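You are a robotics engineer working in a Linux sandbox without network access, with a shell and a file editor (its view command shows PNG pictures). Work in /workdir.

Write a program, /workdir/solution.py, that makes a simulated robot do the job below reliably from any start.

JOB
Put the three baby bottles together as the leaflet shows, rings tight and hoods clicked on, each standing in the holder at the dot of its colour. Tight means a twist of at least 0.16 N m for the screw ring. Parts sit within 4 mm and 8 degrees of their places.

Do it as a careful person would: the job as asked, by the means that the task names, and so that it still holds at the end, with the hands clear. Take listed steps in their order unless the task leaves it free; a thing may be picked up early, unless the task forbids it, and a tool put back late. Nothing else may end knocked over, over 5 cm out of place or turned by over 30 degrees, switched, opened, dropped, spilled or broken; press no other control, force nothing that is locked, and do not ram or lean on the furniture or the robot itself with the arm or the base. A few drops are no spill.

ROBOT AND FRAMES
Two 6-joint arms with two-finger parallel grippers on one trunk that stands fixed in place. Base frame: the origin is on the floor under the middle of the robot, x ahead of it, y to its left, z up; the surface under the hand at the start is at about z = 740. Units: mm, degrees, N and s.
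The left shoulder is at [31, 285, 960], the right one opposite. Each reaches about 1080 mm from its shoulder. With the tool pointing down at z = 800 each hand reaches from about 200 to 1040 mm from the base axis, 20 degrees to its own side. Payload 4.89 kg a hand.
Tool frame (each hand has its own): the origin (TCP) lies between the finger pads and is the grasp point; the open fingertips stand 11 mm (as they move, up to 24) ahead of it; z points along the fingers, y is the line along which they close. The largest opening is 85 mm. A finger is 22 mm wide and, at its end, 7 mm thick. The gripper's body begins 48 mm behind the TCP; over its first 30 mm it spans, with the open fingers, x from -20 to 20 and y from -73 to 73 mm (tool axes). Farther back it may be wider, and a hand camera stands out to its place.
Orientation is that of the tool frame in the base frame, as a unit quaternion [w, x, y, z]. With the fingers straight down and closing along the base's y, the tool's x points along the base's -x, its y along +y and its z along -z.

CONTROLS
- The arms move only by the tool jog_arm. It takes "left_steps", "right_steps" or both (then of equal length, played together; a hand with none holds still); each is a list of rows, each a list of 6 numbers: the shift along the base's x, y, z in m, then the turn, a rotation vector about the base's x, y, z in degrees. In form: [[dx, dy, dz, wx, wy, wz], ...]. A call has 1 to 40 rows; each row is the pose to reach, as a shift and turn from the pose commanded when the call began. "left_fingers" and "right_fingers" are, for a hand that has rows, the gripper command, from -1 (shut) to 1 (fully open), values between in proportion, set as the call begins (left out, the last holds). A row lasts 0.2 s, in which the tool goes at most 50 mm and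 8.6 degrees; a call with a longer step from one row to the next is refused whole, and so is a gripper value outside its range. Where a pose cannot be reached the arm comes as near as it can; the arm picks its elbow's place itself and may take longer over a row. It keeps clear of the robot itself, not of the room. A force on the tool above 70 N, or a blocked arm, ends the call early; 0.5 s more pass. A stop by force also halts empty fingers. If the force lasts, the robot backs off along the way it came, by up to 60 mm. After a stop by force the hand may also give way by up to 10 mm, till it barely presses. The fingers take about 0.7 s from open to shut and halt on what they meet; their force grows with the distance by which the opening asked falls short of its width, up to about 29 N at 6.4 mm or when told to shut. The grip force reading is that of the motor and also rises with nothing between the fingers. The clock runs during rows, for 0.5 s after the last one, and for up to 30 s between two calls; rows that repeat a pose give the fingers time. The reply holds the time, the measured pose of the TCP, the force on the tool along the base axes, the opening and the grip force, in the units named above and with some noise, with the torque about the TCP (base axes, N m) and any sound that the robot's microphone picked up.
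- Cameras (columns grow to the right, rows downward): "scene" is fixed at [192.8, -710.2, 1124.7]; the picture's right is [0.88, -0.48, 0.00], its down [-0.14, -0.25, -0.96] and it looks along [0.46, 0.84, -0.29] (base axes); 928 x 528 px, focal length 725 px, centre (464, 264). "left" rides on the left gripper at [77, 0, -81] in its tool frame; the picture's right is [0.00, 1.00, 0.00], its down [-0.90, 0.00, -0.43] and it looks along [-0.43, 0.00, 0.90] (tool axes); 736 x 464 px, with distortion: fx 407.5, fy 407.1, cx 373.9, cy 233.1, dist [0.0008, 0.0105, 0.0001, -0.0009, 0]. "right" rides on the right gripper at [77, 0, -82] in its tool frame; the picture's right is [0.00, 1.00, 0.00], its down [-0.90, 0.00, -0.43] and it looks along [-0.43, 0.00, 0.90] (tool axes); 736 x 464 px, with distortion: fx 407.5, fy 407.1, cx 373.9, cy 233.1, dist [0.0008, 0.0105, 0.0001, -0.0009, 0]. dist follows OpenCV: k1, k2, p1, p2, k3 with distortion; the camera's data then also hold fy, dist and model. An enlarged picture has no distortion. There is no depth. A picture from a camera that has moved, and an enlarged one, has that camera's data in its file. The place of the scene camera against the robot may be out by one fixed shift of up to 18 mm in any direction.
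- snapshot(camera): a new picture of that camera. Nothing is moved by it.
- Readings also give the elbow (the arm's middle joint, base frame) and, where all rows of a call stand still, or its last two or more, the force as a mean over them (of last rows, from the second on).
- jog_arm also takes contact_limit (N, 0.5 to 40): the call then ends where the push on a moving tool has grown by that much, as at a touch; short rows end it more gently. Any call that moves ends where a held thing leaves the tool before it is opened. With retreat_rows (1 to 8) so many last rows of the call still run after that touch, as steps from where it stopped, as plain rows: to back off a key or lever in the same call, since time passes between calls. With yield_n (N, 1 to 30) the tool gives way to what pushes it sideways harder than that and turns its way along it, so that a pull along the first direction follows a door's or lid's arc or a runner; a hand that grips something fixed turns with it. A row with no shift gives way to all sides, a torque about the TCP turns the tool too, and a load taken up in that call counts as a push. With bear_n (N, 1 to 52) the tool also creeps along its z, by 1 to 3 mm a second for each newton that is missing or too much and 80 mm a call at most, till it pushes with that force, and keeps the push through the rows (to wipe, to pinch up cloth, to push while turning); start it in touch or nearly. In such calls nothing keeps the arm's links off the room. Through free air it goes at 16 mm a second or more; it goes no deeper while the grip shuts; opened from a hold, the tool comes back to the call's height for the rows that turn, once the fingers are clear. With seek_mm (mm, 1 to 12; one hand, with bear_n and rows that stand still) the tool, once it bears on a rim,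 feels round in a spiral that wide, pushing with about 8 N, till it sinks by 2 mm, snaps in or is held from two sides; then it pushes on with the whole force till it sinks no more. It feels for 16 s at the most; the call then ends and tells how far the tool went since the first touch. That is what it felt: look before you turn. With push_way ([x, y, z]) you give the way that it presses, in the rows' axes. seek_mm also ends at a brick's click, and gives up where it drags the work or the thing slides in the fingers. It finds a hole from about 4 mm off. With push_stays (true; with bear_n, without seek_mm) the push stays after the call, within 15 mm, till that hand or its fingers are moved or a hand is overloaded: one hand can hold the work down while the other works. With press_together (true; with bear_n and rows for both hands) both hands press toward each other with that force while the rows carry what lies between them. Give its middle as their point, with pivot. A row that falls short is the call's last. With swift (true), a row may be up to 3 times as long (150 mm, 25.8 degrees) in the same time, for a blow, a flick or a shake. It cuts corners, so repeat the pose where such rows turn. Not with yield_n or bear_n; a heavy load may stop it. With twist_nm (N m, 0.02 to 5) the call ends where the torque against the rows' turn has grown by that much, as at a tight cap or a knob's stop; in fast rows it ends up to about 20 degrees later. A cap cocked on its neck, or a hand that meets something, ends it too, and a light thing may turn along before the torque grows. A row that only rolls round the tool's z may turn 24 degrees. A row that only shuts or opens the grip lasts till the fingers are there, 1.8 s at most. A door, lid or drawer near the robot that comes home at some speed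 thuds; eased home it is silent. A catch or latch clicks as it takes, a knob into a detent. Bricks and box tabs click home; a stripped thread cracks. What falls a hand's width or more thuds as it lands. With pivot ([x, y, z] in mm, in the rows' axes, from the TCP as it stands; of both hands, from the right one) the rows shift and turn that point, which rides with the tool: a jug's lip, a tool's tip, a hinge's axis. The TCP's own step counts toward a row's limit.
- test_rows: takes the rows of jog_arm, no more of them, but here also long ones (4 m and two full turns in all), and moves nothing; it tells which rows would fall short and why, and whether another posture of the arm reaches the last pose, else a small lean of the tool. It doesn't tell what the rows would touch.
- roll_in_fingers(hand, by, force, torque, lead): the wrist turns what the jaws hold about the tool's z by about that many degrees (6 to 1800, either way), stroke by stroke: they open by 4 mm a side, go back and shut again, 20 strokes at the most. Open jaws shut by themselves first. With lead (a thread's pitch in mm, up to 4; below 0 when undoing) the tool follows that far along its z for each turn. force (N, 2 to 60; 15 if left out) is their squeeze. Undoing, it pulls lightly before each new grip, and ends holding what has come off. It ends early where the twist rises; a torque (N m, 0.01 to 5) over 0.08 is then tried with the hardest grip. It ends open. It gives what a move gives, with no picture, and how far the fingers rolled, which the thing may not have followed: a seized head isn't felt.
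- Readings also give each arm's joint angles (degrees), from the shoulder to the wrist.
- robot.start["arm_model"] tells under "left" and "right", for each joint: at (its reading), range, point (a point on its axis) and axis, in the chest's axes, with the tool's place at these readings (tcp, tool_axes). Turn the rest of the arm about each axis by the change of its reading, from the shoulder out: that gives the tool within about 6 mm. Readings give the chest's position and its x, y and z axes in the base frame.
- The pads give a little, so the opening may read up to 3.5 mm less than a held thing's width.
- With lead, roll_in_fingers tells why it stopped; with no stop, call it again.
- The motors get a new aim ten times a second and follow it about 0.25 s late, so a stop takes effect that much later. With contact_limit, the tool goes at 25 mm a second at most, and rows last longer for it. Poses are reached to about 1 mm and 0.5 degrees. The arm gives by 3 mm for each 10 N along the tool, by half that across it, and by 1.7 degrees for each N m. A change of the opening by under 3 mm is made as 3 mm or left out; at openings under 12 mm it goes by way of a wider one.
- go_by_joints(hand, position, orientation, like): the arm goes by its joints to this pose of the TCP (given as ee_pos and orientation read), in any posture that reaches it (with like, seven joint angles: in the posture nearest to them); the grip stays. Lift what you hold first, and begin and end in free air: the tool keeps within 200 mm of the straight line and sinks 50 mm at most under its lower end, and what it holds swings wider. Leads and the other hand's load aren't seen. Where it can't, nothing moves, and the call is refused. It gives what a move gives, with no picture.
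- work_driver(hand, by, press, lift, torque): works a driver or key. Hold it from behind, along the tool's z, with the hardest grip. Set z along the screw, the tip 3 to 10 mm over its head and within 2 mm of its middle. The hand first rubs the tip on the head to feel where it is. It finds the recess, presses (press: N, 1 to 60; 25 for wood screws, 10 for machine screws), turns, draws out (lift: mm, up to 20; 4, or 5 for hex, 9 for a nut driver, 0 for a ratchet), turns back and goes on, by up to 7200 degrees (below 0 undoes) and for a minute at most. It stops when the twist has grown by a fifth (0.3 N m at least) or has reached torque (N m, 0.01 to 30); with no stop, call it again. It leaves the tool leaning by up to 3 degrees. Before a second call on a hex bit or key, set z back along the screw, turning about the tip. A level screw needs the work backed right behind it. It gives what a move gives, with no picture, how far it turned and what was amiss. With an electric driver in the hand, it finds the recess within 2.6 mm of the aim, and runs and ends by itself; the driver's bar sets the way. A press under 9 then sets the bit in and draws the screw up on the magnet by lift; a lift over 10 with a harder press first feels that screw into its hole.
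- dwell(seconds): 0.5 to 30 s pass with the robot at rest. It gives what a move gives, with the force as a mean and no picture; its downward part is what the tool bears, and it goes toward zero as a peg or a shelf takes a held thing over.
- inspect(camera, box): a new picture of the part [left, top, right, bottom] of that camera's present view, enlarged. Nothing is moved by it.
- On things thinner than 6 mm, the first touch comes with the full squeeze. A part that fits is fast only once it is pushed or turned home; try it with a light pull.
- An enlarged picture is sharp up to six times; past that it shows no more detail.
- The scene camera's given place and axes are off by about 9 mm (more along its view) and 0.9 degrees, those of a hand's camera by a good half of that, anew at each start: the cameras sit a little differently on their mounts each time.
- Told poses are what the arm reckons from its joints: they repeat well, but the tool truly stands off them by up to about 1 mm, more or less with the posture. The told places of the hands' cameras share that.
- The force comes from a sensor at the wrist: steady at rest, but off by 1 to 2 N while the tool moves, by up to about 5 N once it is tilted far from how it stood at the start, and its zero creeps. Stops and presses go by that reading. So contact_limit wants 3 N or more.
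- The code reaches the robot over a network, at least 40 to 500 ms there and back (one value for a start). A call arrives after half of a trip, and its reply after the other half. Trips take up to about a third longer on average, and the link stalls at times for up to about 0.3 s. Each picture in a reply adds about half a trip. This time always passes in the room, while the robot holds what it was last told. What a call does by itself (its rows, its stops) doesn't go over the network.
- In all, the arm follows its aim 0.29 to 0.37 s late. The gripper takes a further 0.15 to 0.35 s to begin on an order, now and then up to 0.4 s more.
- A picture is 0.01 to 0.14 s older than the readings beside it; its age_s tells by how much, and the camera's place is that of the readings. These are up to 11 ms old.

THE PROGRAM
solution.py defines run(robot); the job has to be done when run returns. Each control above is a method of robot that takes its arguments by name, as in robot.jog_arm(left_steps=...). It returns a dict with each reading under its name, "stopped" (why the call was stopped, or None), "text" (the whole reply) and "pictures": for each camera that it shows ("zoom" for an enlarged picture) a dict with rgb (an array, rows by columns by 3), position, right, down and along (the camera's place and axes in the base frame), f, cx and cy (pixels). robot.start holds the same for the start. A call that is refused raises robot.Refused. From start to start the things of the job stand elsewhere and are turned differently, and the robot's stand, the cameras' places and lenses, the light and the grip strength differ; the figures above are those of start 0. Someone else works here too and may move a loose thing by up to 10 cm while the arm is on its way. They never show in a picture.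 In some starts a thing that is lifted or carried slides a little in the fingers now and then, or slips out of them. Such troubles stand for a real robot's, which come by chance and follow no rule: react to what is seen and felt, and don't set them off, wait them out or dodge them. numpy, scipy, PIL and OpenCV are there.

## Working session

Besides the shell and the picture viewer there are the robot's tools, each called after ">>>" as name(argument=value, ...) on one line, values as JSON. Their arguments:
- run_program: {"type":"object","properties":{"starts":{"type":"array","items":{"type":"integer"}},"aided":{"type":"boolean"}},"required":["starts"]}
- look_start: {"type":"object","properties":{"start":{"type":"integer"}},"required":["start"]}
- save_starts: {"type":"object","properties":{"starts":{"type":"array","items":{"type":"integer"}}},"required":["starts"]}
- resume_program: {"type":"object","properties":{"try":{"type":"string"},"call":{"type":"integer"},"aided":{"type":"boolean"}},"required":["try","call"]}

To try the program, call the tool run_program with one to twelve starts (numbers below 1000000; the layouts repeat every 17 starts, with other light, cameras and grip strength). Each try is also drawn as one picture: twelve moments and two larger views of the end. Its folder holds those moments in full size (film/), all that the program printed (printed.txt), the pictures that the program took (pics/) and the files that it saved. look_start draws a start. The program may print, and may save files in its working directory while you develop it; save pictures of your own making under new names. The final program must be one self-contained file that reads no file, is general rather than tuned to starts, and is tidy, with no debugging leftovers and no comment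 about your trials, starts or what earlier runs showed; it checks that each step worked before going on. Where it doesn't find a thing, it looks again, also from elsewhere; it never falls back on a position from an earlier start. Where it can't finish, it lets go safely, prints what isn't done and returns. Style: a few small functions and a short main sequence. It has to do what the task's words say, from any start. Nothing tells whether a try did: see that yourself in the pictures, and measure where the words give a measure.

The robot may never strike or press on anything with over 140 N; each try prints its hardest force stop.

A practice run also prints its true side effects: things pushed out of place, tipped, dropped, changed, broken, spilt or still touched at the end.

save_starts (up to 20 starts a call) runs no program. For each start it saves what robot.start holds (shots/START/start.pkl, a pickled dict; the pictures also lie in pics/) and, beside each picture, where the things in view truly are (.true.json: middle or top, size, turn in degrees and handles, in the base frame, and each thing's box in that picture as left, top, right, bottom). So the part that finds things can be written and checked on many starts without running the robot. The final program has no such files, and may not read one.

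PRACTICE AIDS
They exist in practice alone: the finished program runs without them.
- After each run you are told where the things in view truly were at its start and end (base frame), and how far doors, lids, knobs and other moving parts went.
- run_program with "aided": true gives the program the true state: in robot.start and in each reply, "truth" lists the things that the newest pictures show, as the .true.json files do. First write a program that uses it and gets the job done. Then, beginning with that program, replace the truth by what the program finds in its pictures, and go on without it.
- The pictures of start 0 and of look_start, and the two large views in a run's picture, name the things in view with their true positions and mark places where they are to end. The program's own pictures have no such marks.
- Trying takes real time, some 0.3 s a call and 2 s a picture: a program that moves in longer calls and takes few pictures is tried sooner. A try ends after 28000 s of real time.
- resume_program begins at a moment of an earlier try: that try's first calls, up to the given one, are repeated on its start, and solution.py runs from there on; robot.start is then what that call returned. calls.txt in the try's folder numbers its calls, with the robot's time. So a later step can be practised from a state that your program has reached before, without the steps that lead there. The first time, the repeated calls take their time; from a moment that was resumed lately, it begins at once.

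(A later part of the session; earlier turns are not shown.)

```bash
cd /workdir && cat dev/p0_head.py dev/p1*.py dev/p2*.py
```

```text
"""Assemble three baby bottles in their holder: bottles, vents, teats, screw rings, hoods.

Lengths are in mm and angles in degrees. A pose is a position and a rotation matrix in the base frame.
"""
import itertools
from collections import Counter, namedtuple
from contextlib import suppress
from dataclasses import dataclass, field, replace
from functools import lru_cache

import cv2
import numpy as np
from scipy.optimize import least_squares
from scipy.spatial.distance import cdist
from scipy.spatial.transform import Rotation

UP = np.array([0.0, 0.0, 1.0])
DOWN = np.diag([-1.0, 1.0, -1.0])
TABLE_Z, MAT_Z, PLATE_Z = 740.0, 750.0, 756.0
COLOURS = ("teal", "yellow", "pink")
HANDS = ("left", "right")

# Every part is round. Its outline is a list of (height over its foot, radius).
OUTLINES = {
    "bottle": [(0, 0), (0, 25.8), (58, 25.8), (58, 24), (85.5, 24), (96, 16), (110, 16), (110, 0)],
    "vent": [(0, 0), (0, 13.3), (14, 13.3), (14, 17), (15.9, 17), (15.9, 9.3), (18.7, 9.3), (20, 8), (20, 0)],
    "teat": [(0, 0), (0, 17), (2.1, 17), (2.1, 12.8), (12.5, 12.6), (15, 11.2), (22.3, 4.9), (27, 4.7),
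             (31.6, 5.8), (35, 4.5), (36, 3), (36, 0)],
    "ring": [(0, 19), (0, 24.9), (9.2, 24.9), (9.2, 21.5), (17, 21.5), (18, 20.5), (18, 14.3), (17, 13.4),
             (15.6, 13.4), (15.6, 19), (0, 19)],
    "hood": [(0, 0), (0, 25), (22, 25), (42, 17), (45, 13.4), (45, 0)],
}
SLEEVE_TOP = 58
# The tilt at which a part rests when it lies on its side.
LYING = {"bottle": 90, "vent": 78, "teat": 110, "ring": 90, "hood": 90}


class Trouble(Exception):
    """A step did not go as planned."""


def unit(v):
    return v / np.maximum(np.linalg.norm(v, axis=-1, keepdims=True), 1e-9)


def turn(axis, degrees):
    return Rotation.from_rotvec(np.multiply(axis, degrees), degrees=True).as_matrix()


def heading(degrees):
    return np.array([np.cos(np.radians(degrees)), np.sin(np.radians(degrees)), 0.0])


def bearing(v):
    return np.degrees(np.arctan2(v[1], v[0]))


def angle_between(a, b):
    return np.degrees(np.arccos(np.clip(unit(a) @ unit(b), -1, 1)))


def wrap(degrees):
    return (degrees + 180) % 360 - 180


def swing(axis):
    """The shortest rotation that takes the vertical to this axis."""
    side = np.cross(UP, axis)
    return turn(unit(side) if np.linalg.norm(side) > 1e-6 else heading(0), angle_between(UP, axis))


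@lru_cache(None)
def distance_table(kind):
    """Signed distance to the outline, in half-millimetre cells from 40 mm under the foot on."""
    solid = np.zeros((400, 301), np.uint8)
    outline = np.array(OUTLINES[kind], float)
    for side in (-1, 1):
        corners = np.c_[150 + 2 * side * outline[:, 1], 80 + 2 * outline[:, 0]]
        cv2.fillPoly(solid, [np.round(corners).astype(np.int32)], 1)
    outside, inside = (cv2.distanceTransform(m, cv2.DIST_L2, 0) for m in (1 - solid, solid))
    return (outside - np.maximum(inside - 1, 0))[:, 150:] / 2


@dataclass(eq=False)
class Part:
    """A part at a pose, how well pictures agree with that, and between which of its heights they can show it."""
    kind: str
    colour: str
    foot: np.ndarray
    axis: np.ndarray = field(default_factory=UP.copy)
    score: float = 0.0
    shows: tuple = (-np.inf, np.inf)

    def __str__(self):
        return self.kind if self.kind in ("vent", "teat") else f"{self.colour} {self.kind}"

    @property
    def height(self):
        return max(h for h, _ in OUTLINES[self.kind])

    @property
    def radius(self):
        return max(r for _, r in OUTLINES[self.kind])

    @property
    def middle(self):
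        return self.at(self.height / 2)

    @property
    def size(self):
        return np.hypot(self.radius, self.height / 2)

    @property
    def tilt(self):
        return angle_between(self.axis, UP)

    @property
    def tipping(self):
        """From less tilt than this the part falls back onto its foot."""
        return np.degrees(np.arctan2(OUTLINES[self.kind][1][1], self.height / 2))

    def at(self, height):
        return self.foot + height * self.axis

    def moved(self, shift, rotation=np.eye(3), about=0.0):
        return replace(self, foot=rotation @ (self.foot - about) + about + shift, axis=rotation @ self.axis)

    def surface(self):
        """Points on the circles of the outline."""
        spokes = np.array([heading(a) for a in range(0, 360, 20)]) @ swing(self.axis).T
        return np.vstack([self.at(h) + r * spokes for h, r in OUTLINES[self.kind] if r])

    def distance(self, points):
        offset = points - self.foot
        height = offset @ self.axis
        radius = np.sqrt(np.maximum((offset * offset).sum(-1) - height ** 2, 0))
        h, r = np.clip(height, -40, 159), np.minimum(radius, 75)
        table = distance_table(self.kind)
        return table[(2 * h + 80.5).astype(int), (2 * r + 0.5).astype(int)] + np.hypot(height - h, radius - r)


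# ---------------------------------------------------------------- the gripper's shape, in the tool's axes

def fingertip(gap):
    """How far the fingertips stand ahead of the TCP at this opening."""
    return np.sqrt(57.15 ** 2 - (gap / 2 - 4.9) ** 2) - 32.4


def finger_sections(gap):
    """Corners of the cross sections of both fingers, from the tip to the palm."""
    tip, inner = fingertip(gap), gap / 2
    cuts = [(11, inner, inner + 7, tip), (11, inner, inner + 13, tip - 37), (19.5, inner, inner + 32, tip - 50),
            (20, 0, 62 + gap / 8, -66), (20, 0, 62 + gap / 8, -92)]
    finger = np.array([[(x, near, z), (x, far, z), (-x, far, z), (-x, near, z)] for x, near, far, z in cuts])
    return finger, finger * [1, -1, 1]


# ---------------------------------------------------------------- pictures

# A tint is a wedge of hues in the plane (log R/G, log B/G), and how far inside it a colour counts in full.
TINTS = {"teal": (150, 215, 0.16), "yellow": (-125, -71, 0.1), "pink": (-15, 44, 0.12),
         "purple": (44, 105, 0.08), "tan": (-84, -58, 0.13), "blue": (95, 160, 0.04), "wood": (-80, -35, 0.06)}
MAP_CORNER, MAP_SIZE = np.array([300, -550]), (900, 1350)
SHIFTS = np.eye(6)[:3]
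ANY_MOTION = np.eye(6)


class View:
    """An undistorted picture with its camera."""

    def __init__(self, picture, tool, mount=np.zeros(6), white=np.zeros(2)):
        self.tool, self.told = tool, picture
        self.focal = np.array([picture["f"], picture.get("fy", picture["f"])])
        self.centre = np.array([picture["cx"], picture["cy"]])
        rgb = np.ascontiguousarray(picture["rgb"])
        if "dist" in picture:
            matrix = np.vstack([np.c_[np.diag(self.focal), self.centre], [0, 0, 1]])
            rgb = cv2.undistort(rgb, matrix, np.array(picture["dist"], float))
        red, green, blue = cv2.split(np.log(cv2.GaussianBlur(rgb.astype(np.float32), (0, 0), 0.9) + 8))
        self.light = (red + green + blue) / 3
        self.chroma = np.dstack([red - green, blue - green]) - white.astype(np.float32)
        self.open = np.zeros(self.light.shape, np.uint8)
        self.open[3:-3, 3:-3] = 1
        self.remount(mount)

    def remount(self, mount):
        """Correct the told camera by a shift and a turn in the tool's axes."""
        rotation = self.tool[1]
        self.position = self.told["position"] + rotation @ mount[:3]
        self.axes = np.array([self.told[k] for k in ("right", "down", "along")]) @ turn(rotation @ mount[3:], 1).T

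    def project(self, points):
        local = (points - self.position) @ self.axes.T
        return self.centre + self.focal * local[..., :2] / np.maximum(local[..., 2:], 1)

    def grain(self, part):
        """The width of a pixel at the part."""
        return np.linalg.norm(part.middle - self.position) / self.focal[0]

    def on_level(self, pixels, z):
        rays = np.insert((pixels - self.centre) / self.focal, 2, 1, axis=-1) @ self.axes
        return self.position + rays * (z - self.position[2]) / rays[..., 2:]

    def sample(self, image, points):
        """Values of an image at a two-dimensional array of points in the room."""
        return cv2.remap(image, self.project(points).astype(np.float32), None, cv2.INTER_LINEAR)

    def from_above(self, image, z):
        """The image as a map of the level z: one cell a millimetre from MAP_CORNER on, columns along x."""
        camera = np.vstack([np.c_[np.diag(self.focal), self.centre], [0, 0, 1]]) @ self.axes
        mapping = np.c_[camera[:, :2], camera @ ([*MAP_CORNER, z] - self.position)]
        return cv2.warpPerspective(image, mapping, MAP_SIZE, flags=cv2.INTER_LINEAR | cv2.WARP_INVERSE_MAP)

    def sees(self, points):
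        return self.sample(self.open, np.reshape(points, (-1, 1, 3)))[:, 0] > 0

    def block(self, points):
        """Leave out what the convex hull of these points covers."""
        points = points[(points - self.position) @ self.axes[2] > 5]
        if len(points) > 2:
            hull = cv2.convexHull(np.clip(self.project(points), -9999, 9999).astype(np.int32))
            cv2.fillConvexPoly(self.open, hull, 0)

    def block_fingers(self, gap):
        position, rotation = self.tool
        for finger in finger_sections(gap):
            for piece in np.hstack([finger[:-1], finger[1:]]):
                self.block(position + (piece + np.sign(piece - piece.mean(0))) @ rotation.T)


def tint(chroma, name):
    """How much, from 0 to 1, these chroma values are of the named colour."""
    if name == "white":
        return np.clip(2.2 - np.linalg.norm(chroma, axis=-1) / 0.11, 0, 1)
    low, high, full = TINTS[name]
    inside = np.minimum(chroma @ heading(low + 90)[:2], chroma @ heading(high - 90)[:2])
    return np.clip(inside / full, 0, 1)


def blobs(view, mask, least):
    """Middles and areas of the patches of a mask."""
    mask = cv2.morphologyEx(mask.astype(np.uint8) & view.open, cv2.MORPH_OPEN, np.ones((3, 3)))
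    _, _, stats, middles = cv2.connectedComponentsWithStats(mask)
    return [(m, s[4]) for m, s in zip(middles[1:], stats[1:]) if s[4] >= least]


# ---------------------------------------------------------------- fitting outlines to pictures

@lru_cache(None)
def mesh(kind):
    """Corner circles of the outline and the mantles between them: heights, radii, normals and spacing."""
    outline = np.array(OUTLINES[kind], float)
    steps = np.diff(outline, axis=0)
    normals = unit(np.c_[-steps[:, 1], steps[:, 0]])
    angles = np.radians(np.arange(0, 360, 7.5))
    circles = [(i, a) for i in range(1, len(steps)) for a in angles[::2 if outline[i, 1] < 10 else 1]]
    mantles = [(i, f) for i, step in enumerate(steps) if abs(step[0]) > 1.5
               for n in [int(np.ceil(np.hypot(*step) / 3))] for f in (np.arange(n) + 0.5) / n]
    return outline, steps, normals, np.array(circles), np.reshape(mantles, (-1, 2))


def contour(part, eye):
    """Points of the part's visible contour, their outward normals, and whether the background lies behind them."""
    outline, steps, normals, circles, mantles = mesh(part.kind)
    frame = swing(part.axis)
    ex, ey, ez = (eye - part.foot) @ frame
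    reach, towards = np.hypot(ex, ey) + 1e-6, np.arctan2(ey, ex)

    corner, angle = circles[:, 0].astype(int), circles[:, 1]
    h, r = outline[corner].T
    sight = np.c_[ez - h, reach * np.cos(angle) - r]
    below, above = (normals[corner - 1] * sight).sum(1) > 0, (normals[corner] * sight).sum(1) > 0
    painted = (part.kind == "bottle") & (corner == 3) & above
    keep = (below != above) | painted
    outward = np.where(painted[:, None], [1, 0], normals[corner - 1] + normals[corner])
    rows = [np.c_[h, r, angle, outward, 0 * h, 0 * h, 0 * h + 1, painted][keep]]

    piece = mantles[:, 0].astype(int)
    h, r = (outline[piece] + mantles[:, 1:] * steps[piece]).T
    cosine = (r - normals[piece, 0] * (ez - h) / normals[piece, 1]) / reach
    for side in (-1, 1):
        angle = side * np.arccos(np.clip(cosine, -1, 1))
        rows.append(np.c_[h, r, angle, normals[piece], steps[piece], 0 * h, 0 * h][abs(cosine) < 1])

    h, r, angle, out_h, out_r, run_h, run_r, run_round, painted = np.vstack(rows).T[:, :, None]
    spoke = np.c_[np.cos(angle + towards), np.sin(angle + towards), 0 * angle] @ frame.T
    points = part.foot + h * part.axis + r * spoke
    rays = unit(points - eye)
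    normal = unit(np.cross(run_h * part.axis + run_r * spoke + run_round * np.cross(part.axis, spoke), rays))
    normal *= np.sign((normal * (out_h * part.axis + out_r * spoke)).sum(1, keepdims=True))
    depth = np.linspace(-2, 2, 51) * part.size
    solid = part.distance((points + 1.2 * normal)[:, None] + depth[:, None] * rays[:, None]) <= 0
    painted = painted[:, 0] > 0
    visible = (~solid[:, :25].any(1) | painted) & (h[:, 0] > part.shows[0]) & (h[:, 0] < part.shows[1])
    return points[visible], normal[visible], (~solid.any(1) | painted)[visible]


def cross_sections(part, view, offsets):
    """Colours across the contour: points, normals, outer flags, the part's own tint and the raw channels."""
    points, normals, outer = contour(part, view.position)
    lines = points[:, None] + offsets[:, None] * normals[:, None]
    seen = view.sample(view.open, lines[:, [0, len(offsets) // 2, -1]]).all(1)
    if not seen.any():
        return None
    lines, points = lines[seen], points[seen]
    chroma, light = view.sample(view.chroma, lines), view.sample(view.light, lines)
    own = tint(chroma, part.colour)
    if part.kind == "bottle":
        clear = (points - part.foot) @ part.axis > SLEEVE_TOP + 0.1
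        own[clear] = tint(chroma[clear], "white")
    return points, normals[seen], outer[seen], own, np.dstack([chroma, light])


def edge_offsets(part, view, reach, sharp):
    """Where, along its normal, the picture shows each contour point, and how clearly."""
    offsets = np.linspace(-1.5, 1.5, 37) * reach
    sections = cross_sections(part, view, offsets)
    if sections is None:
        return np.zeros((0, 3)), np.zeros((0, 3)), np.zeros(0), np.zeros(0)
    points, normals, outer, own, channels = sections
    span = np.subtract.outer(np.arange(37), np.arange(6, 31))
    step = np.sign(span) * np.exp(-(span / (2.5 if sharp else 6.0)) ** 2)
    step /= np.abs(step).sum(0) / 2
    strength = np.maximum(-own @ step, 0)
    if sharp:
        change = np.linalg.norm(np.einsum("nsc,st->ntc", channels, step) * [1, 1, 0.6], axis=-1)
        strength = change * (1 + 2 * strength)
    else:
        strength *= outer[:, None]
    best = np.clip((strength * (1 - 0.4 * np.linspace(-1, 1, 25) ** 2)).argmax(1), 1, 23)
    left, peak, right = (strength[np.arange(len(best)), best + k] for k in (-1, 0, 1))
    between = np.clip((left - right) / np.minimum(2 * (left - 2 * peak + right), -1e-6), -1, 1)
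    return points, normals, (best - 12 + between) * reach / 12, np.minimum(peak / (0.25 if sharp else 0.6), 1) ** 2


def fit(part, views, motions, reaches, sharp=False):
    """Move the part, by the given motions (shift, turn) only, until its contour lies on the pictures' edges."""
    motions = np.asarray(motions)
    for reach in reaches:
        found = [edge_offsets(part, view, reach, sharp) for view in views]
        points, normals, offsets, clarity = (np.concatenate(x) for x in zip(*found))
        slopes = np.c_[normals, np.cross(points - part.middle, normals) / part.size] @ motions.T
        change = np.zeros(len(motions))
        for tolerance in (1, 0.5, 0.25, 0.15):
            weights = clarity / (1 + ((offsets - slopes @ change) / (tolerance * reach)) ** 2)
            weighted = slopes.T * weights
            change = np.linalg.solve(weighted @ slopes + 0.05 * np.eye(len(motions)), weighted @ offsets)
        motion = change @ motions
        part = part.moved(motion[:3], turn(np.degrees(motion[3:]), 1 / part.size), part.middle)
    return replace(part, score=agreement(part, views))


def agreement(part, views):
    """The share of the outer contour that has the part's colour within and another one without."""
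    hits = total = 0
    for view in views:
        margin = 0.8 + 1.3 * view.grain(part)
        sections = cross_sections(part, view, np.array([-4 - margin, -margin, 0, margin, 1.5 * margin]))
        if sections is not None:
            own = sections[3][sections[2]]
            hits += np.clip(2 * (own[:, :2] - own[:, 3:].min(1, keepdims=True)), 0, [0.7, 1]).max(1).sum()
            total += len(own)
    return hits / max(total, 30)


# ---------------------------------------------------------------- finding the holder

CUP_PITCH, CUP_DEPTH, DOT_TO_CUP = 86.0, 28.0, 45.0
Dot = namedtuple("Dot", "colour place white")


@dataclass
class Holder:
    """The middle dot, the bearing from the dots to the cups, and the colours in their order along the row."""
    dot: np.ndarray
    back: float
    order: tuple

    def dot_of(self, colour):
        return self.dot + (self.order.index(colour) - 1) * CUP_PITCH * heading(self.back + 90)

    def cup_of(self, colour):
        return self.dot_of(colour) + DOT_TO_CUP * heading(self.back)

    def distance(self, points):
        local = (points - self.cup_of(self.order[1])) @ turn(UP, self.back)
        plate = box_distance(local - [-10, 0, -3], [48, 131, 3])
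        return np.minimum(plate, box_distance(local, [30, CUP_PITCH + 30, CUP_DEPTH]))


def box_distance(points, half):
    excess = np.abs(points) - half
    return np.linalg.norm(np.maximum(excess, 0), axis=-1) + np.minimum(excess.max(-1), 0)


def find_dots(view):
    """For each colour, the round spots of a dot's size that have more of it than all their surroundings."""
    chroma = view.from_above(view.chroma, PLATE_Z)
    seen = cv2.erode(view.from_above(view.open, PLATE_Z), np.ones((25, 25)), borderValue=0)
    cells = np.dstack(np.meshgrid(np.arange(-12, 13), np.arange(-12, 13)))
    spread = np.linalg.norm(cells, axis=-1)
    rim = abs(spread - 11.5) < 0.5
    found = {colour: [] for colour in COLOURS}
    for colour, hue in zip(COLOURS, (178, -82, 24)):
        amount = (chroma @ heading(hue)[:2]).astype(np.float32)
        around = cv2.dilate(cv2.GaussianBlur(amount, (0, 0), 1.5), rim.astype(np.uint8))
        contrast = (cv2.GaussianBlur(amount, (0, 0), 4) - around) * seen
        for row, column in np.argwhere((contrast > 0.03) & (contrast == cv2.dilate(contrast, np.ones((15, 15))))):
            patch = chroma[row - 12:row + 13, column - 12:column + 13]
            white = np.median(patch[rim], axis=0)
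            own = np.median(patch[spread < 5], axis=0) - white
            share = np.clip(4 * (patch - white) @ own / (own @ own + 1e-9) - 0.9, 0, 1) * (spread < 11.5)
            if abs(wrap(bearing(own) - hue)) > 20 or not 185 < share.sum() < 320 or np.linalg.norm(white) > 0.3:
                continue
            narrow, wide = np.linalg.eigvalsh(np.cov(cells.reshape(-1, 2).T, aweights=share.ravel()))
            if narrow > 0.8 * wide:
                middle = np.average(cells.reshape(-1, 2), 0, share.ravel()) + (column, row)
                found[colour].append(Dot(colour, np.r_[MAP_CORNER + middle, PLATE_Z], white))
    return found


def find_holder(view):
    """The holder, if the picture shows three dots in an even row with the white plate on one side only."""
    for dots in itertools.product(*find_dots(view).values()):
        for a, b, c in itertools.permutations(dots):
            row = c.place - a.place
            if abs(np.linalg.norm(row) - 2 * CUP_PITCH) > 9 or np.linalg.norm(a.place + row / 2 - b.place) > 3:
                continue
            between = b.place + np.outer([-0.3, -0.25, -0.2, 0.2, 0.25, 0.3], row)
            lines = np.array([between + step * heading(bearing(row) - 90) for step in (0, 18, -22)])
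            plate, behind, before = np.dstack([view.sample(view.chroma, lines), view.sample(view.light, lines)])
            like, unlike = (np.median(np.linalg.norm(side - plate, axis=1)) for side in (behind, before))
            if view.sees(lines).all() and unlike > max(0.25, 1.5 * like):
                middle = (a.place + b.place + c.place) / 3
                return Holder(middle, bearing(row) - 90, (a.colour, b.colour, c.colour))
    return None


def solve_mount(sightings, holder):
    """The camera's error on its mount, and the holder, that make all sightings (view, colour, pixel) agree."""
    def placed(x):
        return replace(holder, dot=holder.dot + [x[6], x[7], 0], back=holder.back + x[8])

    def misses(x):
        for view in {view for view, _, _ in sightings}:
            view.remount(x[:6])
        offsets = [view.on_level(pixel, PLATE_Z) - placed(x).dot_of(colour) for view, colour, pixel in sightings]
        return np.r_[np.array(offsets)[:, :2].ravel(), 0.03 * x[:3], 0.3 * x[3:6]]

    x = least_squares(misses, np.zeros(9), loss="soft_l1", f_scale=0.4, x_scale=[5, 5, 5, 1, 1, 1, 5, 5, 1]).x
    return x[:6], placed(x)


# ---------------------------------------------------------------- finding the loose parts

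AXES = [-UP] + [unit(heading(a) + rise * UP) for rise in (0, 1.2, -1.2) for a in range(0, 360, 45 if rise == 0 else 90)]


def candidates(views, colour):
    """Places on the table near which something of this colour shows."""
    spots = []
    for view in views:
        for pixel, area in blobs(view, tint(view.chroma, colour) > 0.6, 60):
            place = view.on_level(pixel, MAT_Z + 15)
            depth = (place - view.position) @ view.axes[2]
            if depth > 0 and area * (depth / view.focal[0]) ** 2 > 200:
                spots.append(place)
    spots = np.reshape(spots, (-1, 3))
    spots = spots[(abs(spots[:, :2] - MAP_CORNER - np.divide(MAP_SIZE, 2)) < np.divide(MAP_SIZE, 2)).all(1)]
    places = []
    while len(spots):
        near = np.linalg.norm(spots[:, None] - spots, axis=-1) < 18
        group = near[near.sum(1).argmax()]
        places.append(spots[group].mean(0))
        spots = spots[~group]
    return [place for place in places if shown(views, place, colour)]


def shown(views, place, colour):
    """Whether at least two pictures, and most of those that see the place, have the colour close to it."""
    around = place + np.array([[heading(a) * r for a in range(0, 360, 30)] for r in (5, 12, 19)])
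    votes = [(tint(v.sample(v.chroma, around), colour) > 0.5).mean() > 0.1 for v in views if v.sees(place)[0]]
    return sum(votes) >= max(2, 0.6 * len(votes))


def laid(kind, colour, place, axis):
    """A part that rests with this axis so that its coloured bulk is over the place."""
    part = Part(kind, colour, place, axis)
    part = part.moved(-axis * min(part.height, SLEEVE_TOP) / 2)
    return part.moved(UP * (MAT_Z - 3 - part.surface()[:, 2].min()))


def best_pose(kind, colour, place, views, axes):
    """The best fitting pose of such a part on the table near the place, starting from each of the axes."""
    views = [view for view in views if view.sees(place)[0]]
    tries = [fit(laid(kind, colour, place, axis), views, SHIFTS[:2], (14, 8)) for axis in axes]
    tries = [fit(part, views, ANY_MOTION, (7, 5, 4, 3)) for part in sorted(tries, key=lambda p: -p.score)[:4]]
    tries = [part for part in tries if TABLE_Z - 9 < part.surface()[:, 2].min() < MAT_Z + 40]
    return max(tries, key=lambda p: p.score, default=Part(kind, colour, place))


def find_parts(views, wanted, known=()):
    """The known parts and as many of the wanted (kind, colour) pairs as the pictures show besides."""
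    wanted, found = list(wanted), list(known)
    places = {colour: candidates(views, colour) for colour in {colour for _, colour in wanted}}
    for axes, least in (([UP], 0.72), ([UP] + AXES, 0.45)):
        fits = [best_pose(kind, colour, place, views, axes) for kind, colour in sorted(set(wanted))
                for place in places[colour] if all(part.distance(place) > 6 for part in found)]
        for part in sorted(fits, key=lambda p: -p.score):
            apart = all(other.distance(part.surface()).min() > -4 and
                        np.linalg.norm(other.middle - part.middle) > 15 for other in found)
            if part.score > least and apart and (part.kind, part.colour) in wanted:
                wanted.remove((part.kind, part.colour))
                found.append(fit(part, views, ANY_MOTION, (4, 3, 3, 2, 2), sharp=True))
    return found


def snugness(part, views):
    """The share of the contour that lies right on a clear edge."""
    reach = max(1.5, 5 * views[0].grain(part))
    _, _, offsets, clarity = (np.concatenate(x) for x in zip(*(edge_offsets(part, v, reach, True) for v in views)))
    return (clarity * np.exp(-(3 * offsets / reach) ** 2)).sum() / max(len(offsets), 40)


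def cone(axis, leans):
    """Directions round an axis, about 15 degrees apart, at each of these angles to it."""
    return [swing(axis) @ turn(heading(a), lean) @ UP
            for lean in leans for a in np.linspace(0, 360, max(1, int(lean / 2.6)), endpoint=False)]


def snuggest(parts, views, count):
    return sorted(parts, key=lambda part: -snugness(part, views) - 0.3 * part.score)[:count]


def close_fit(part, views, axes):
    """The snuggest pose of the part, starting from each of these axes."""
    bulk = 10 if part.kind == "teat" else part.height / 2
    tries = [replace(part, foot=part.at(bulk) - bulk * axis, axis=axis) for axis in axes]
    tries = [fit(fit(p, views, SHIFTS, (6, 4)), views, SHIFTS, (3, 2), sharp=True) for p in tries]
    tries = [fit(p, views, ANY_MOTION, (3, 2, 2, 1.5), sharp=True) for p in snuggest(tries, views, 5)]
    return fit(snuggest(tries, views, 1)[0], views, ANY_MOTION, (1.5, 1, 1, 1), sharp=True)


def study(part, views):
    """The exact pose, from close-up pictures, of a part that is roughly known."""
    part = fit(part, views, SHIFTS[:2], (12, 8))
    axes = cone(UP if part.tilt < 40 else part.axis, (0, 15, 30) if part.kind == "teat" else (0, 18)) + [part.axis]
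    if part.kind in ("ring", "vent", "hood"):
        axes += [-UP] if part.tilt < 40 else [-axis for axis in axes]
    seen = close_fit(part, views, axes)
    if seen.score < 0.78 or snugness(seen, views) < 0.38:
        seen = snuggest([seen, close_fit(part, views, cone(UP, (0, 45, LYING[part.kind])) + [-UP])], views, 1)[0]
    return seen
```

```bash
cd /workdir && cat dev/p3*.py dev/p4*.py
```

```text
# ---------------------------------------------------------------- the room

LEAFLET_WIDTH, LEAFLET_HEIGHT, LEAFLET_DEPTH, LEAFLET_LEAN = 420, 265, 205, 30
# The order of the leaflet's steps, and how high each part's foot sits in the finished bottle.
SEATS = {"bottle": 756.0, "vent": 852.0, "teat": 868.0, "ring": 856.0, "hood": 865.0}
# How much higher a part rests before it is screwed or pressed home, and between which heights it shows on its seat.
PROUD = {"ring": 5.0, "hood": 1.5}
SHOWS = {"bottle": (CUP_DEPTH + 2, SLEEVE_TOP + 1), "vent": (13, np.inf)}
OWN_COLOUR = {"vent": "purple", "teat": "tan"}


def table_map(views, colour, z):
    """The mean and the greatest amount of a colour that the pictures show at each cell of the level z."""
    seen = np.array([view.from_above(view.open, z) for view in views])
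    amounts = seen * [view.from_above(tint(view.chroma, colour).astype(np.float32), z) for view in views]
    return (amounts.sum(0) / np.maximum(seen.sum(0), 1)).astype(np.float32), amounts.max(0)


def find_mat(views):
    """Middle, turn and half size of the blue mat."""
    blue = cv2.morphologyEx((table_map(views, "blue", MAT_Z)[0] > 0.45).astype(np.uint8), cv2.MORPH_OPEN, np.ones((9, 9)))
    outlines = cv2.findContours(blue, cv2.RETR_EXTERNAL, cv2.CHAIN_APPROX_SIMPLE)[0]
    if not outlines:
        return None
    middle, size, angle = cv2.minAreaRect(max(outlines, key=cv2.contourArea))
    return np.r_[MAP_CORNER + middle, TABLE_Z], turn(UP, angle), np.r_[np.array(size) / 2 - 2, MAT_Z - TABLE_Z]


def find_leaflet(views, beyond):
    """Middle and turn of the edge on which the leaflet stands, further ahead than the given x."""
    white, best = table_map(views, "white", TABLE_Z)[0], (0.4, None)
    white[:, :max(0, int(beyond - MAP_CORNER[0]))] = 1
    cells = np.dstack(np.meshgrid(np.arange(-70, 71), np.arange(-250, 251)))
    for angle in np.arange(-12, 12.1, 0.75):
        depth, side = cells @ heading(angle)[:2], abs(cells @ heading(angle + 90)[:2]) - LEAFLET_WIDTH / 2
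        strip, front = (abs(depth - 6) < 5) & (side < 25), (abs(depth + 6) < 5) & (side < 0)
        pattern = (strip * -np.sign(side) - front) / front.sum()
        _, match, _, corner = cv2.minMaxLoc(cv2.matchTemplate(white, pattern.astype(np.float32), cv2.TM_CCORR))
        if match > best[0]:
            best = match, (np.r_[MAP_CORNER + corner + (70, 250), TABLE_Z], turn(UP, angle))
    return best[1]


def leaflet_distance(points, foot, rotation):
    """Distance from the leaflet's leaning sheet, its struts and base, and from the wall and its sill behind."""
    depth, side, height = ((points - foot) @ rotation).T
    front, beside = np.c_[-depth, height] @ heading(LEAFLET_LEAN)[:2], abs(side) - LEAFLET_WIDTH / 2
    sheet = np.max([front, -front - 25, beside, height - LEAFLET_HEIGHT], axis=0)
    struts = np.max([front, beside + 40, height - LEAFLET_HEIGHT], axis=0)
    wall = foot[0] + LEAFLET_DEPTH - points[:, 0]
    sill = np.maximum(wall - 65, abs(points[:, 2] - 1210) - 20)
    return np.min([sheet, struts, np.max([front, beside, height], axis=0), wall, sill], axis=0)


class Room:
    """What is known of the table and the things on it."""

    def __init__(self):
        self.holder = self.mat = self.leaflet = self.bare = None
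        self.loose = []
        self.built = {colour: [] for colour in COLOURS}
        self.finished = set()

    def map_out(self, views):
        self.mat, self.leaflet = find_mat(views), find_leaflet(views, self.holder.dot[0] + 60)
        if self.mat is None or self.leaflet is None:
            raise Trouble("the mat or the leaflet is not in the pictures")
        wood = (table_map(views, "wood", TABLE_Z)[1] > 0.5).astype(np.uint8)
        self.bare = cv2.distanceTransform(cv2.morphologyEx(wood, cv2.MORPH_CLOSE, np.ones((5, 5))), cv2.DIST_L2, 3)

    def seat(self, kind, colour):
        """A part where it belongs in the bottle of this colour."""
        height = SEATS[kind] + PROUD.get(kind, 0) * ((kind, colour) not in self.finished)
        foot = self.holder.cup_of(colour) + UP * (height - PLATE_Z)
        return Part(kind, OWN_COLOUR.get(kind, colour), foot, shows=SHOWS.get(kind, Part.shows))

    def fitted(self, without=()):
        return [self.seat(kind, colour) for colour in COLOURS if colour not in without for kind in self.built[colour]]

    def lacking(self):
        """Kind and colour of the parts that are neither built in nor known to lie about."""
        needed = Counter((kind, OWN_COLOUR.get(kind, colour)) for kind in SEATS for colour in COLOURS)
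        return list((needed - Counter((part.kind, part.colour) for part in self.loose + self.fitted())).elements())

    def under(self, part):
        """The colours of the bottles on which a part lies."""
        return [colour for colour in COLOURS if np.linalg.norm((part.middle - self.holder.cup_of(colour))[:2]) < 25]

    def off_mat(self, place):
        """How far a place lies outside the mat's edge; below zero on the mat."""
        middle, rotation, half = self.mat
        return box_distance(((place - middle) @ rotation)[..., :2], half[:2])

    def distance(self, points, without=()):
        """Distance of points from all but the given parts and colours' bottles. The table may be neared more."""
        gaps = [points[:, 2] - TABLE_Z + 2.5]
        if self.holder:
            gaps.append(self.holder.distance(points))
        if self.mat and self.leaflet:
            middle, rotation, half = self.mat
            gaps += [box_distance((points - middle) @ rotation, half) + 2.5, leaflet_distance(points, *self.leaflet)]
        low, high = points.min(0) - 130, points.max(0) + 130
        gaps += [part.distance(points) for part in self.loose + self.fitted(without)
                 if part not in without and (part.foot > low).all() and (part.foot < high).all()]
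        return np.min(gaps, axis=0)

    def free_spots(self, part, radius):
        """Flat places with room for a part, the roomiest and most central first."""
        middle, rotation, half = self.mat
        grid = np.array(list(itertools.product(*(np.arange(-h - 160, h + 160, 20) for h in half[:2]), [0])))
        places = middle + grid @ rotation.T
        places = places[(places[:, :2] > MAP_CORNER + 80).all(1) & (places[:, :2] < MAP_CORNER + MAP_SIZE).all(1)]
        outside, (column, row) = self.off_mat(places), (places[:, :2] - MAP_CORNER).astype(int).T
        places[outside < 0, 2] = MAT_Z
        room = self.side_room(places, part)
        flat = (outside < -radius - 4) | (self.bare[row, column] > radius + 25)
        far = np.linalg.norm(places - (2 * middle + part.foot) / 3, axis=1)
        merit = np.minimum(room - radius, 55) - 0.06 * far - 12 * (outside > 0)
        spots = []
        for index in np.argsort(-merit):
            if flat[index] and room[index] > radius + 18 and all(np.linalg.norm(places[index] - s) > 50 for s in spots):
                spots.append(places[index])
        return spots

    def side_room(self, places, without):
        """Distance along the table from each place to the nearest thing."""
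        rooms = [self.holder.distance(places), ((self.leaflet[0] - places) @ self.leaflet[1])[:, 0]]
        for part in self.loose:
            if part is not without:
                rooms.append(cdist(places[:, :2], part.surface()[:, :2]).min(1) - part.radius * (part.distance(places) < 12))
        return np.min(rooms, axis=0)


# ---------------------------------------------------------------- the arms' reach and shape

SHOULDERS = {"left": np.array([60.0, 420.0, 960.0]), "right": np.array([60.0, -420.0, 960.0])}
UPPER_ARM, FOREARM, WRIST_ASIDE, WRIST_LINK, WRIST_TO_TCP = 425, 392, 134, 100, 242
CAMERA, CAMERA_PITCH = np.array([77.0, 0.0, -81.0]), 25.5


class Pose(namedtuple("Pose", "position rotation")):
    def shifted(self, shift):
        return Pose(self.position + shift, self.rotation)

    def backed(self, distance):
        return self.shifted(-distance * self.rotation[:, 2])

    def turned(self, rotation, about):
        return Pose(about + rotation @ (self.position - about), rotation @ self.rotation)

    def carry(self, part):
        """From the tool's frame to the base frame."""
        return part.moved(self.position, self.rotation)

    def take(self, part):
        """From the base frame to the tool's frame."""
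        return part.moved(-self.position, self.rotation.T, self.position)


def posture(hand, pose):
    """Balls (middles, radii) round the wrist and forearm and how strained the arm is; None if out of reach."""
    shoulder, inward, along = SHOULDERS[hand], -np.sign(SHOULDERS[hand][1]), pose.rotation[:, 2]
    wrist = pose.position - WRIST_TO_TCP * along
    span = np.linalg.norm((wrist - shoulder)[:2])
    if span < 230:
        return None
    out = heading(bearing(wrist - shoulder) - inward * np.degrees(np.arcsin(WRIST_ASIDE / span)))
    aside = np.cross(UP, out)
    pitch, roll = np.arctan2(along @ out, -along[2]), np.degrees(np.arcsin(along @ aside))
    link = np.cos(pitch) * out + np.sin(pitch) * UP
    twist = angle_between(-pose.rotation[:, 0], link)
    knuckle = wrist - WRIST_LINK * link
    end = knuckle - inward * WRIST_ASIDE * aside
    reach = np.linalg.norm(end - shoulder)
    if not 200 < reach < 800 or abs(roll) > 68 or twist > 166 or not -55 < np.degrees(pitch) < 85:
        return None
    bend = np.arccos((reach ** 2 + UPPER_ARM ** 2 - FOREARM ** 2) / (2 * reach * UPPER_ARM))
    elbow = shoulder + UPPER_ARM * turn(aside, -np.degrees(bend)) @ unit(end - shoulder)
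    middles = np.vstack([np.linspace(elbow, end, 7), (end + knuckle) / 2, knuckle, wrist - 50 * link, wrist,
                         wrist + 55 * along])
    strain = angle_between(along, -UP) / 6 + twist / 25 + max(0, reach - 740) / 8 + max(0, abs(roll) - 50) / 3
    return middles, np.array([55, 50, 50, 50, 50, 50, 56, 50, 56, 45, 56, 48]), strain


@lru_cache(None)
def gripper_shape(gap):
    """Points on the fingers and cameras and balls round the body, in the tool's axes."""
    points = []
    for finger in finger_sections(gap):
        for near, far in zip(finger, finger[1:]):
            for cut in np.linspace(near, far, int((near - far)[0, 2] / 10) + 1, endpoint=False):
                points += [cut, (cut + np.roll(cut, 1, axis=0)) / 2]
    for xs, ys, zs in (((45, 70, 98), (-24, 0, 24), (-112, -95, -77)), ((-56, -35), (-24, 0, 24), (-122, -100, -79))):
        points.append(list(itertools.product(xs, ys, zs)))
    points = np.vstack(points + [[(0, 0, -48), (20, 0, -48), (-20, 0, -48)]])
    return np.vstack([points, np.outer([-105, -130, -155], UP)]), np.r_[np.zeros(len(points)), 42, 44, 44]


def arm_shape(hand, poses, gap, held=None):
    """Balls round the arm, the hand and what it holds, at all of the poses; None if one is out of reach."""
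    points, radii = gripper_shape(round(gap))
    if held:
        points = np.vstack([points, held.surface()[::2]])
        radii = np.r_[radii, np.zeros(len(points) - len(radii))]
    balls = []
    for pose in poses:
        arm = posture(hand, pose)
        if arm is None:
            return None
        balls += [np.c_[pose.position + points @ pose.rotation.T, radii], np.c_[arm[0], arm[1]]]
    return np.vstack(balls)


def apart(balls, others):
    """The least distance between two sets of balls."""
    near = ((balls[:, :3] > others[:, :3].min(0) - 150) & (balls[:, :3] < others[:, :3].max(0) + 150)).all(1)
    return (cdist(balls[near, :3], others[:, :3]) - balls[near, 3:] - others[:, 3]).min(initial=50)


def clearance(room, hand, poses, gap, held=None, without=(), others=None):
    """How far the arm stays from the room's things, and from other balls, at all of the poses."""
    balls = arm_shape(hand, poses, gap, held)
    if balls is None:
        return -np.inf
    gap = (room.distance(balls[:, :3], without) - balls[:, 3]).min()
    return gap if others is None or gap < 0 else min(gap, apart(balls, others))


def between(hand, start, goal, step=40.0, turn_step=7.0):
    """Poses on a straight line, turning the way round that keeps the wrist off its stop."""
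    ends = []
    for position, rotation in (start, goal):
        lean, out = swing(-rotation[:, 2]), bearing(position - SHOULDERS[hand])
        out += np.sign(SHOULDERS[hand][1]) * 12
        twist = out + wrap(bearing(lean.T @ -rotation[:, 0]) - out)
        ends.append(np.r_[position, Rotation.from_matrix(lean).as_rotvec(degrees=True), twist])
    if angle_between(start.rotation[:, 0], goal.rotation[:, 0]) < 15:
        ends[1][6] = ends[0][6] + wrap(ends[1][6] - ends[0][6])
    change = ends[1] - ends[0]
    count = max(np.linalg.norm(change[:3]) / step, (np.linalg.norm(change[3:6]) + abs(change[6])) / turn_step)
    return [Pose(x[:3], turn(x[3:6], 1) @ turn(UP, x[6]) @ DOWN) for x in np.linspace(*ends, int(count) + 2)[1:]]


def look_pose(target, azimuth, slant, distance, pitch=CAMERA_PITCH):
    """The camera stands in this azimuth from the target and sees it at this pitch from the tool's axis."""
    rotation = turn(UP, azimuth + 180) @ turn(heading(90), pitch - slant) @ DOWN
    eye = target + distance * turn(heading(azimuth + 90), slant) @ UP
    return Pose(eye - rotation @ CAMERA, rotation)


# ---------------------------------------------------------------- grasps

# A grip meets the part's axis at a height, that deep behind the fingertips, leaning from the axis.
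Grip = namedtuple("Grip", "height depth lean width")
Grasp = namedtuple("Grasp", "hand grip pose opening merit")
TOP_GRIPS = {"bottle": Grip(74, 12, 0, 48), "vent": Grip(15, 8, 0, 34), "teat": Grip(8, 4, 0, 25),
             "ring": Grip(6, 3.8, 0, 50), "hood": Grip(11, 6, 0, 50)}
SIDE_GRIPS = {"bottle": [(72, 12, 48), (38, 12, 52), (108, 5, 32)], "vent": [(15, 4, 34)], "teat": [(9.5, 3, 25)],
              "ring": [(9, 3, 50)], "hood": [(14, 6, 50)]}
FOOT_GRIPS = {"vent": [(3, 2, 27)], "ring": [(4, 3, 50)]}
STEADY_GRIP, STEADY_OPENING = Grip(58, 11, -65, 52), 68
STROKE, STROKE_OPENING = 90, 62
STAND_OFF = 95


def grips(kind):
    families = ((SIDE_GRIPS, (20, 35, 50, 65, 90, 100, 115, 135)), (FOOT_GRIPS, (114, 124, 135)))
    return [TOP_GRIPS[kind]] + [Grip(height, depth, side * lean, width) for family, leans in families
                                for height, depth, width in family.get(kind, ()) for lean in leans for side in (1, -1)]


def grasp_pose(part, grip, roll):
    rotation = swing(part.axis) @ turn(UP, bearing(part.axis) + roll) @ turn(heading(90), grip.lean) @ DOWN
    return Pose(part.at(grip.height) + (grip.depth - fingertip(grip.width)) * rotation[:, 2], rotation)


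def way_to(pose):
    return [pose.backed(back) for back in (0, 15, 35, 60, STAND_OFF)]


def best_grasp(room, hand, part, grip, without=(), rolls=range(0, 360, 15)):
    """The easiest and roomiest way round the part's axis for this hand to take it, or leave it, with this grip."""
    poses = [grasp_pose(part, grip, roll) for roll in rolls]
    arms = [(posture(hand, pose), pose) for pose in poses if pose.rotation[2, 2] < -0.35]
    best = None
    for strain, pose in sorted(((arm[2], pose) for arm, pose in arms if arm), key=lambda x: x[0]):
        if best and best.merit > 12 - strain:
            break
        if clearance(room, hand, [pose], grip.width, without=(part, *without)) < 3:
            continue
        way_in = way_to(pose)
        for spare in (18, 9):
            opening = grip.width + spare
            room_left = clearance(room, hand, way_in, opening, without=(part, *without))
            merit = min(room_left, 12) - strain - (18 - spare) / 2
            shape = arm_shape(hand, way_in[:2], opening) if room_left > 3 else None
            if shape is not None and (part.distance(shape[:, :3]) - shape[:, 3]).min() > 1.4:
                best = Grasp(hand, grip, pose, opening, merit) if not best or merit > best.merit else best
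                break
    return best


def all_grasps(room, part, without, step):
    """For each hand and grip the best grasp, tried in steps of so many degrees round the part; the best first."""
    grasps = [best_grasp(room, hand, part, grip, without, range(0, 360, step))
              for hand in HANDS for grip in grips(part.kind)]
    return sorted(filter(None, grasps), key=lambda grasp: -grasp.merit)


def seat_grasp(room, hand, kind, colour):
    """How this hand would hold a part on its seat, with the camera over the dots."""
    for offset in (0, 20, -20, 40, -40):
        grasp = best_grasp(room, hand, room.seat(kind, colour), TOP_GRIPS[kind], (colour,), [room.holder.back + offset])
        if grasp and posture(hand, grasp.pose.backed(hover_height(kind))):
            return grasp
    return None


def hover_height(kind):
    return 150 if kind == "bottle" else STAND_OFF


def nearer_first(part):
    return sorted(HANDS, key=lambda hand: np.linalg.norm(part.foot - SHOULDERS[hand]))


def plan_fitting(room, part, colour):
    """The grasps with which one hand, the nearer if it can, takes a standing part and leaves it on its seat."""
    for hand in nearer_first(part):
        plan = best_grasp(room, hand, part, TOP_GRIPS[part.kind]), seat_grasp(room, hand, part.kind, colour)
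        if all(plan):
            return plan
    return None


def resting(part, spot, axis):
    """The part with this axis, its middle over the spot and its lowest point on it."""
    moved = Part(part.kind, part.colour, spot - axis * part.height / 2, axis)
    return moved.moved(UP * (spot[2] - moved.surface()[:, 2].min()))


def settled(part):
    """How a part that touches the table comes to rest once it is let go."""
    upright = Part(part.kind, part.colour, np.r_[part.foot[:2], part.surface()[:, 2].min()])
    return upright if part.tilt < part.tipping else part


def ways_to_leave(room, part, takes, spot, tilt, without):
    """Grasps that take a part and leave it at a spot with this tilt, with the part as left; the best first."""
    takes = [take for take in takes if abs(abs(take.grip.lean) - tilt) < 69][:4 if tilt else 8]
    targets = [resting(part, spot, turn(heading(a), tilt) @ UP) for a in range(0, 360, 45 if tilt else 360)]
    plans = [(take, best_grasp(room, take.hand, target, take.grip, without), target)
             for target in targets for take in takes]
    return sorted((plan for plan in plans if plan[1]), key=lambda plan: -plan[0].merit - plan[1].merit)


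def plan_move(room, part, suits, origin=None):
    """How to stand a part up at a free spot that suits, or else to lay it so that this can be done next."""
    without = (part, origin, *room.under(part))
    takes = all_grasps(room, part, without, 15) or all_grasps(room, part, without, 4)
    spots = [spot for spot in room.free_spots(origin or part, part.radius)[:14] if suits(resting(part, spot, UP))]
    for share, count in ((0, 14), (0.45, 3), (0.85, 0 if part.kind == "bottle" else 3)):
        for spot in spots[:count]:
            for plan in ways_to_leave(room, part, takes, spot, share * part.tipping, without):
                return plan
    for spot in [] if origin else room.free_spots(part, part.size)[:4]:
        for plan in ways_to_leave(room, part, takes, spot, LYING[part.kind], without)[:4]:
            if part.tilt > 130 or plan_move(room, plan[2], suits, origin=part):
                return plan
    return None


def plan_screwing(room, colour):
    """All ways, loose parts aside, for one hand to hold a bottle from the side and the other to stroke its ring."""
    bottle, ring = room.seat("bottle", colour), room.seat("ring", colour).moved(-PROUD["ring"] * UP)
    for (steady, turner), side, offset in itertools.product((HANDS, HANDS[::-1]), (0, 180), (0, 8, -8, 20, -20)):
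        roll = room.holder.back + side + offset
        hold = grasp_pose(bottle, STEADY_GRIP, roll)
        room_left = clearance(room, steady, way_to(hold), STEADY_OPENING, without=room.loose)
        for flip in (0, 180) if room_left > 3 else ():
            start = grasp_pose(ring, TOP_GRIPS["ring"], roll + flip + STROKE / 2)
            sweep = [start.turned(turn(UP, -a), ring.foot) for a in np.linspace(0, STROKE, 7)]
            balls = arm_shape(turner, sweep + [start.backed(STAND_OFF)], STROKE_OPENING)
            if balls is not None and apart(balls, arm_shape(steady, [hold], STEADY_GRIP.width)) > 4:
                merit = min(room_left, 8) - posture(steady, hold)[2] - posture(turner, sweep[3])[2]
                yield (Grasp(steady, STEADY_GRIP, hold, STEADY_OPENING, merit),
                       Grasp(turner, TOP_GRIPS["ring"], start, STROKE_OPENING, merit))
```

```bash
cd /workdir && cat dev/p5*.py
```

```text
# ---------------------------------------------------------------- moving and looking

CRUISE_Z = 880
REST = {hand: Pose(np.array([430.0, 1.07 * SHOULDERS[hand][1], 1060.0]), DOWN) for hand in HANDS}


class Arm:
    """One arm with its gripper and camera."""

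    def __init__(self, cell, hand):
        self.cell, self.room, self.hand = cell, cell.room, hand
        self.aim, self.gap = self.pose, self.reading("finger_gap")
        self.held, self.grip, self.among_things = None, None, False
        self.mount, self.white, self.sightings = np.zeros(6), np.zeros(2), []
        self.lens = View(cell.readings["pictures"][hand], self.pose)

    def reading(self, name):
        return np.array(self.cell.readings[f"{self.hand}_{name}"], float)[()]

    @property
    def pose(self):
        return Pose(self.reading("ee_pos"), Rotation.from_quat(np.roll(self.reading("orientation"), -1)).as_matrix())

    @property
    def other(self):
        return self.cell.arms[HANDS[1 - HANDS.index(self.hand)]]

    @property
    def at_work(self):
        return self.error(REST[self.hand]) > 10

    def jog(self, poses, **options):
        """Go through the poses; tells why the move was stopped, if it was."""
        for first in range(0, len(poses), 22):
            rows = [[*(position - self.aim.position) / 1000,
                     *Rotation.from_matrix(rotation @ self.aim.rotation.T).as_rotvec(degrees=True)]
                    for position, rotation in poses[first:first + 22]]
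            reply = self.cell.call("jog_arm", **{f"{self.hand}_steps": np.array(rows).tolist()}, **options)
            self.aim = poses[first:first + 22][-1]
            if reply["stopped"] or self.error(self.aim) > 2.5:
                self.aim = self.pose
            if reply["stopped"]:
                self.held = None if "left the tool" in reply["stopped"] else self.held
                return reply["stopped"]
        return None

    def error(self, goal):
        position, rotation = self.pose
        twist = Rotation.from_matrix(rotation @ goal.rotation.T).magnitude()
        return max(np.linalg.norm(position - goal.position), 100 * twist)

    def fingers(self, gap):
        self.jog([self.aim], **{f"{self.hand}_fingers": float(gap / 42.5 - 1)})
        self.gap = max(gap, self.reading("finger_gap"))

    def slide(self, goal, step=40.0):
        """Go straight to a pose through free air."""
        for _ in range(3):
            stopped = self.jog(between(self.hand, self.aim, goal, step) + [goal])
            if stopped:
                raise Trouble(f"the {self.hand} arm was {stopped}")
            if self.error(goal) < 2.5:
                return
        raise Trouble(f"the {self.hand} arm fell short of a pose")

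    def clearance(self, poses):
        others = arm_shape(self.other.hand, [self.other.aim], self.other.gap)
        return clearance(self.room, self.hand, poses, self.gap, self.held, others=others)

    def lifted(self, pose, rise, pull):
        """The pose raised until hand and load are over the standing bottles, and drawn toward the shoulder."""
        points = np.vstack([gripper_shape(round(self.gap))[0]] + ([self.held.surface()] if self.held else []))
        lowest = pose.position[2] + (points @ pose.rotation[2]).min()
        inward = heading(bearing(SHOULDERS[self.hand] - pose.position))
        return pose.shifted(max(0, CRUISE_Z + rise - lowest) * UP + pull * inward)

    def route(self, start, goal):
        """Stops on a free way: up, across and down."""
        least = min(2, self.clearance([start]) - 1)
        for rise, pull_start, pull_goal in itertools.product((0, 45, 100, 170), (0, 100), (0, 100)):
            stops = [start, self.lifted(start, rise, pull_start), self.lifted(goal, rise, pull_goal), goal]
            up, across, down = (between(self.hand, a, b, step=20) for a, b in zip(stops, stops[1:]))
            if self.clearance(across) > 10 and self.clearance(up) >= least and self.clearance(down) > 2:
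                return stops[1:]
        return None

    def travel(self, goal):
        """Go to a pose by way of the free air over the things."""
        stops = self.route(self.aim, goal)
        for via in (Pose(REST[self.hand].position + shift, DOWN) for shift in ([100, 0, 0], [0, 0, 0])):
            if stops is None:
                there, onward = self.route(self.aim, via), self.route(via, goal)
                stops = there + onward if there and onward else None
        if stops is None:
            raise Trouble(f"no free way for the {self.hand} arm")
        self.among_things = False
        for stop in stops:
            if stop is goal or not np.allclose(np.c_[stop], np.c_[self.aim], atol=0.01):
                self.slide(stop)

    def approach(self, goal, way, near, beyond=0.0, touch=7.0):
        """Come to a pose along a way, gently from `near` before it; tells how far short a touch stopped it, if any."""
        before, self.among_things = goal.shifted(-near * way), True
        self.slide(before, step=20)
        miss = before.position - self.pose.position
        goal = goal.shifted(np.clip(miss - (miss @ way) * way, -1, 1))
        marks = np.r_[np.arange(near - 4, 7, -4), np.linspace(min(7, near - 1), -beyond, 7)]
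        stopped = self.jog([goal.shifted(-mark * way) for mark in marks], contact_limit=touch)
        if stopped and "as much as was asked" not in stopped:
            raise Trouble(f"the {self.hand} arm was {stopped}")
        return (goal.position - self.pose.position) @ way if stopped else None

    def withdraw(self):
        """Back out from among the things, along the tool."""
        self.aim = self.pose
        self.slide(self.aim.backed(20), step=8)
        self.slide(self.aim.backed(STAND_OFF - 20))
        self.among_things = False

    def reach(self, goal, near):
        """Bring the open fingers round a thing."""
        if (self.approach(goal, goal.rotation[:, 2], near) or 0) > 2.5:
            raise Trouble(f"the {self.hand} fingers met something on their way")

    def grasp(self, part, width):
        self.fingers(0)
        if abs(self.gap + (6 if part.kind == "teat" else 1) - width) > 5.5:
            raise Trouble(f"the fingers missed the {part}")

    def let_go(self, opening):
        self.fingers(opening)
        self.held = None
        self.withdraw()

    def view(self, part=None):
        """A new picture of this hand's camera, enlarged round the part if one is given."""
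        if part is None:
            picture = self.cell.call("snapshot", camera=self.hand)["pictures"][self.hand]
        else:
            part = self.lens.tool.carry(self.pose.take(part))
            half = max(40, (part.size + 22) / self.lens.grain(part))
            limit = np.array(self.lens.light.shape[::-1]) - 1
            half = np.minimum(half * limit / limit[1], limit / 2)
            centre = np.clip(self.lens.project(part.middle), half, limit - half)
            box = np.r_[centre - half, centre + half].round().astype(int).tolist()
            picture = self.cell.call("inspect", camera=self.hand, box=box)["pictures"]["zoom"]
        view = View(picture, self.pose, self.mount, self.white)
        view.block_fingers(self.reading("finger_gap"))
        return view


class Cell:
    """The robot with its newest readings, and the room as it knows it."""

    def __init__(self, robot):
        self.robot, self.readings, self.room, self.sounds = robot, dict(robot.start), Room(), ""
        self.arms = {hand: Arm(self, hand) for hand in HANDS}

    def call(self, control, **arguments):
        try:
            reply = getattr(self.robot, control)(**arguments)
        except self.robot.Refused as refusal:
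            raise Trouble(f"{control} was refused: {refusal}") from refusal
        self.readings.update(reply)
        self.sounds += " ".join(line for line in reply["text"].splitlines() if line.startswith("heard"))
        return reply

    def use(self, hand, gap=85):
        """The arm to work with, its fingers opened and the other arm out of the way."""
        arm = self.arms[hand]
        if arm.other.at_work:
            arm.other.travel(REST[arm.other.hand])
        if abs(arm.gap - gap) > 3:
            arm.fingers(gap)
        return arm
```

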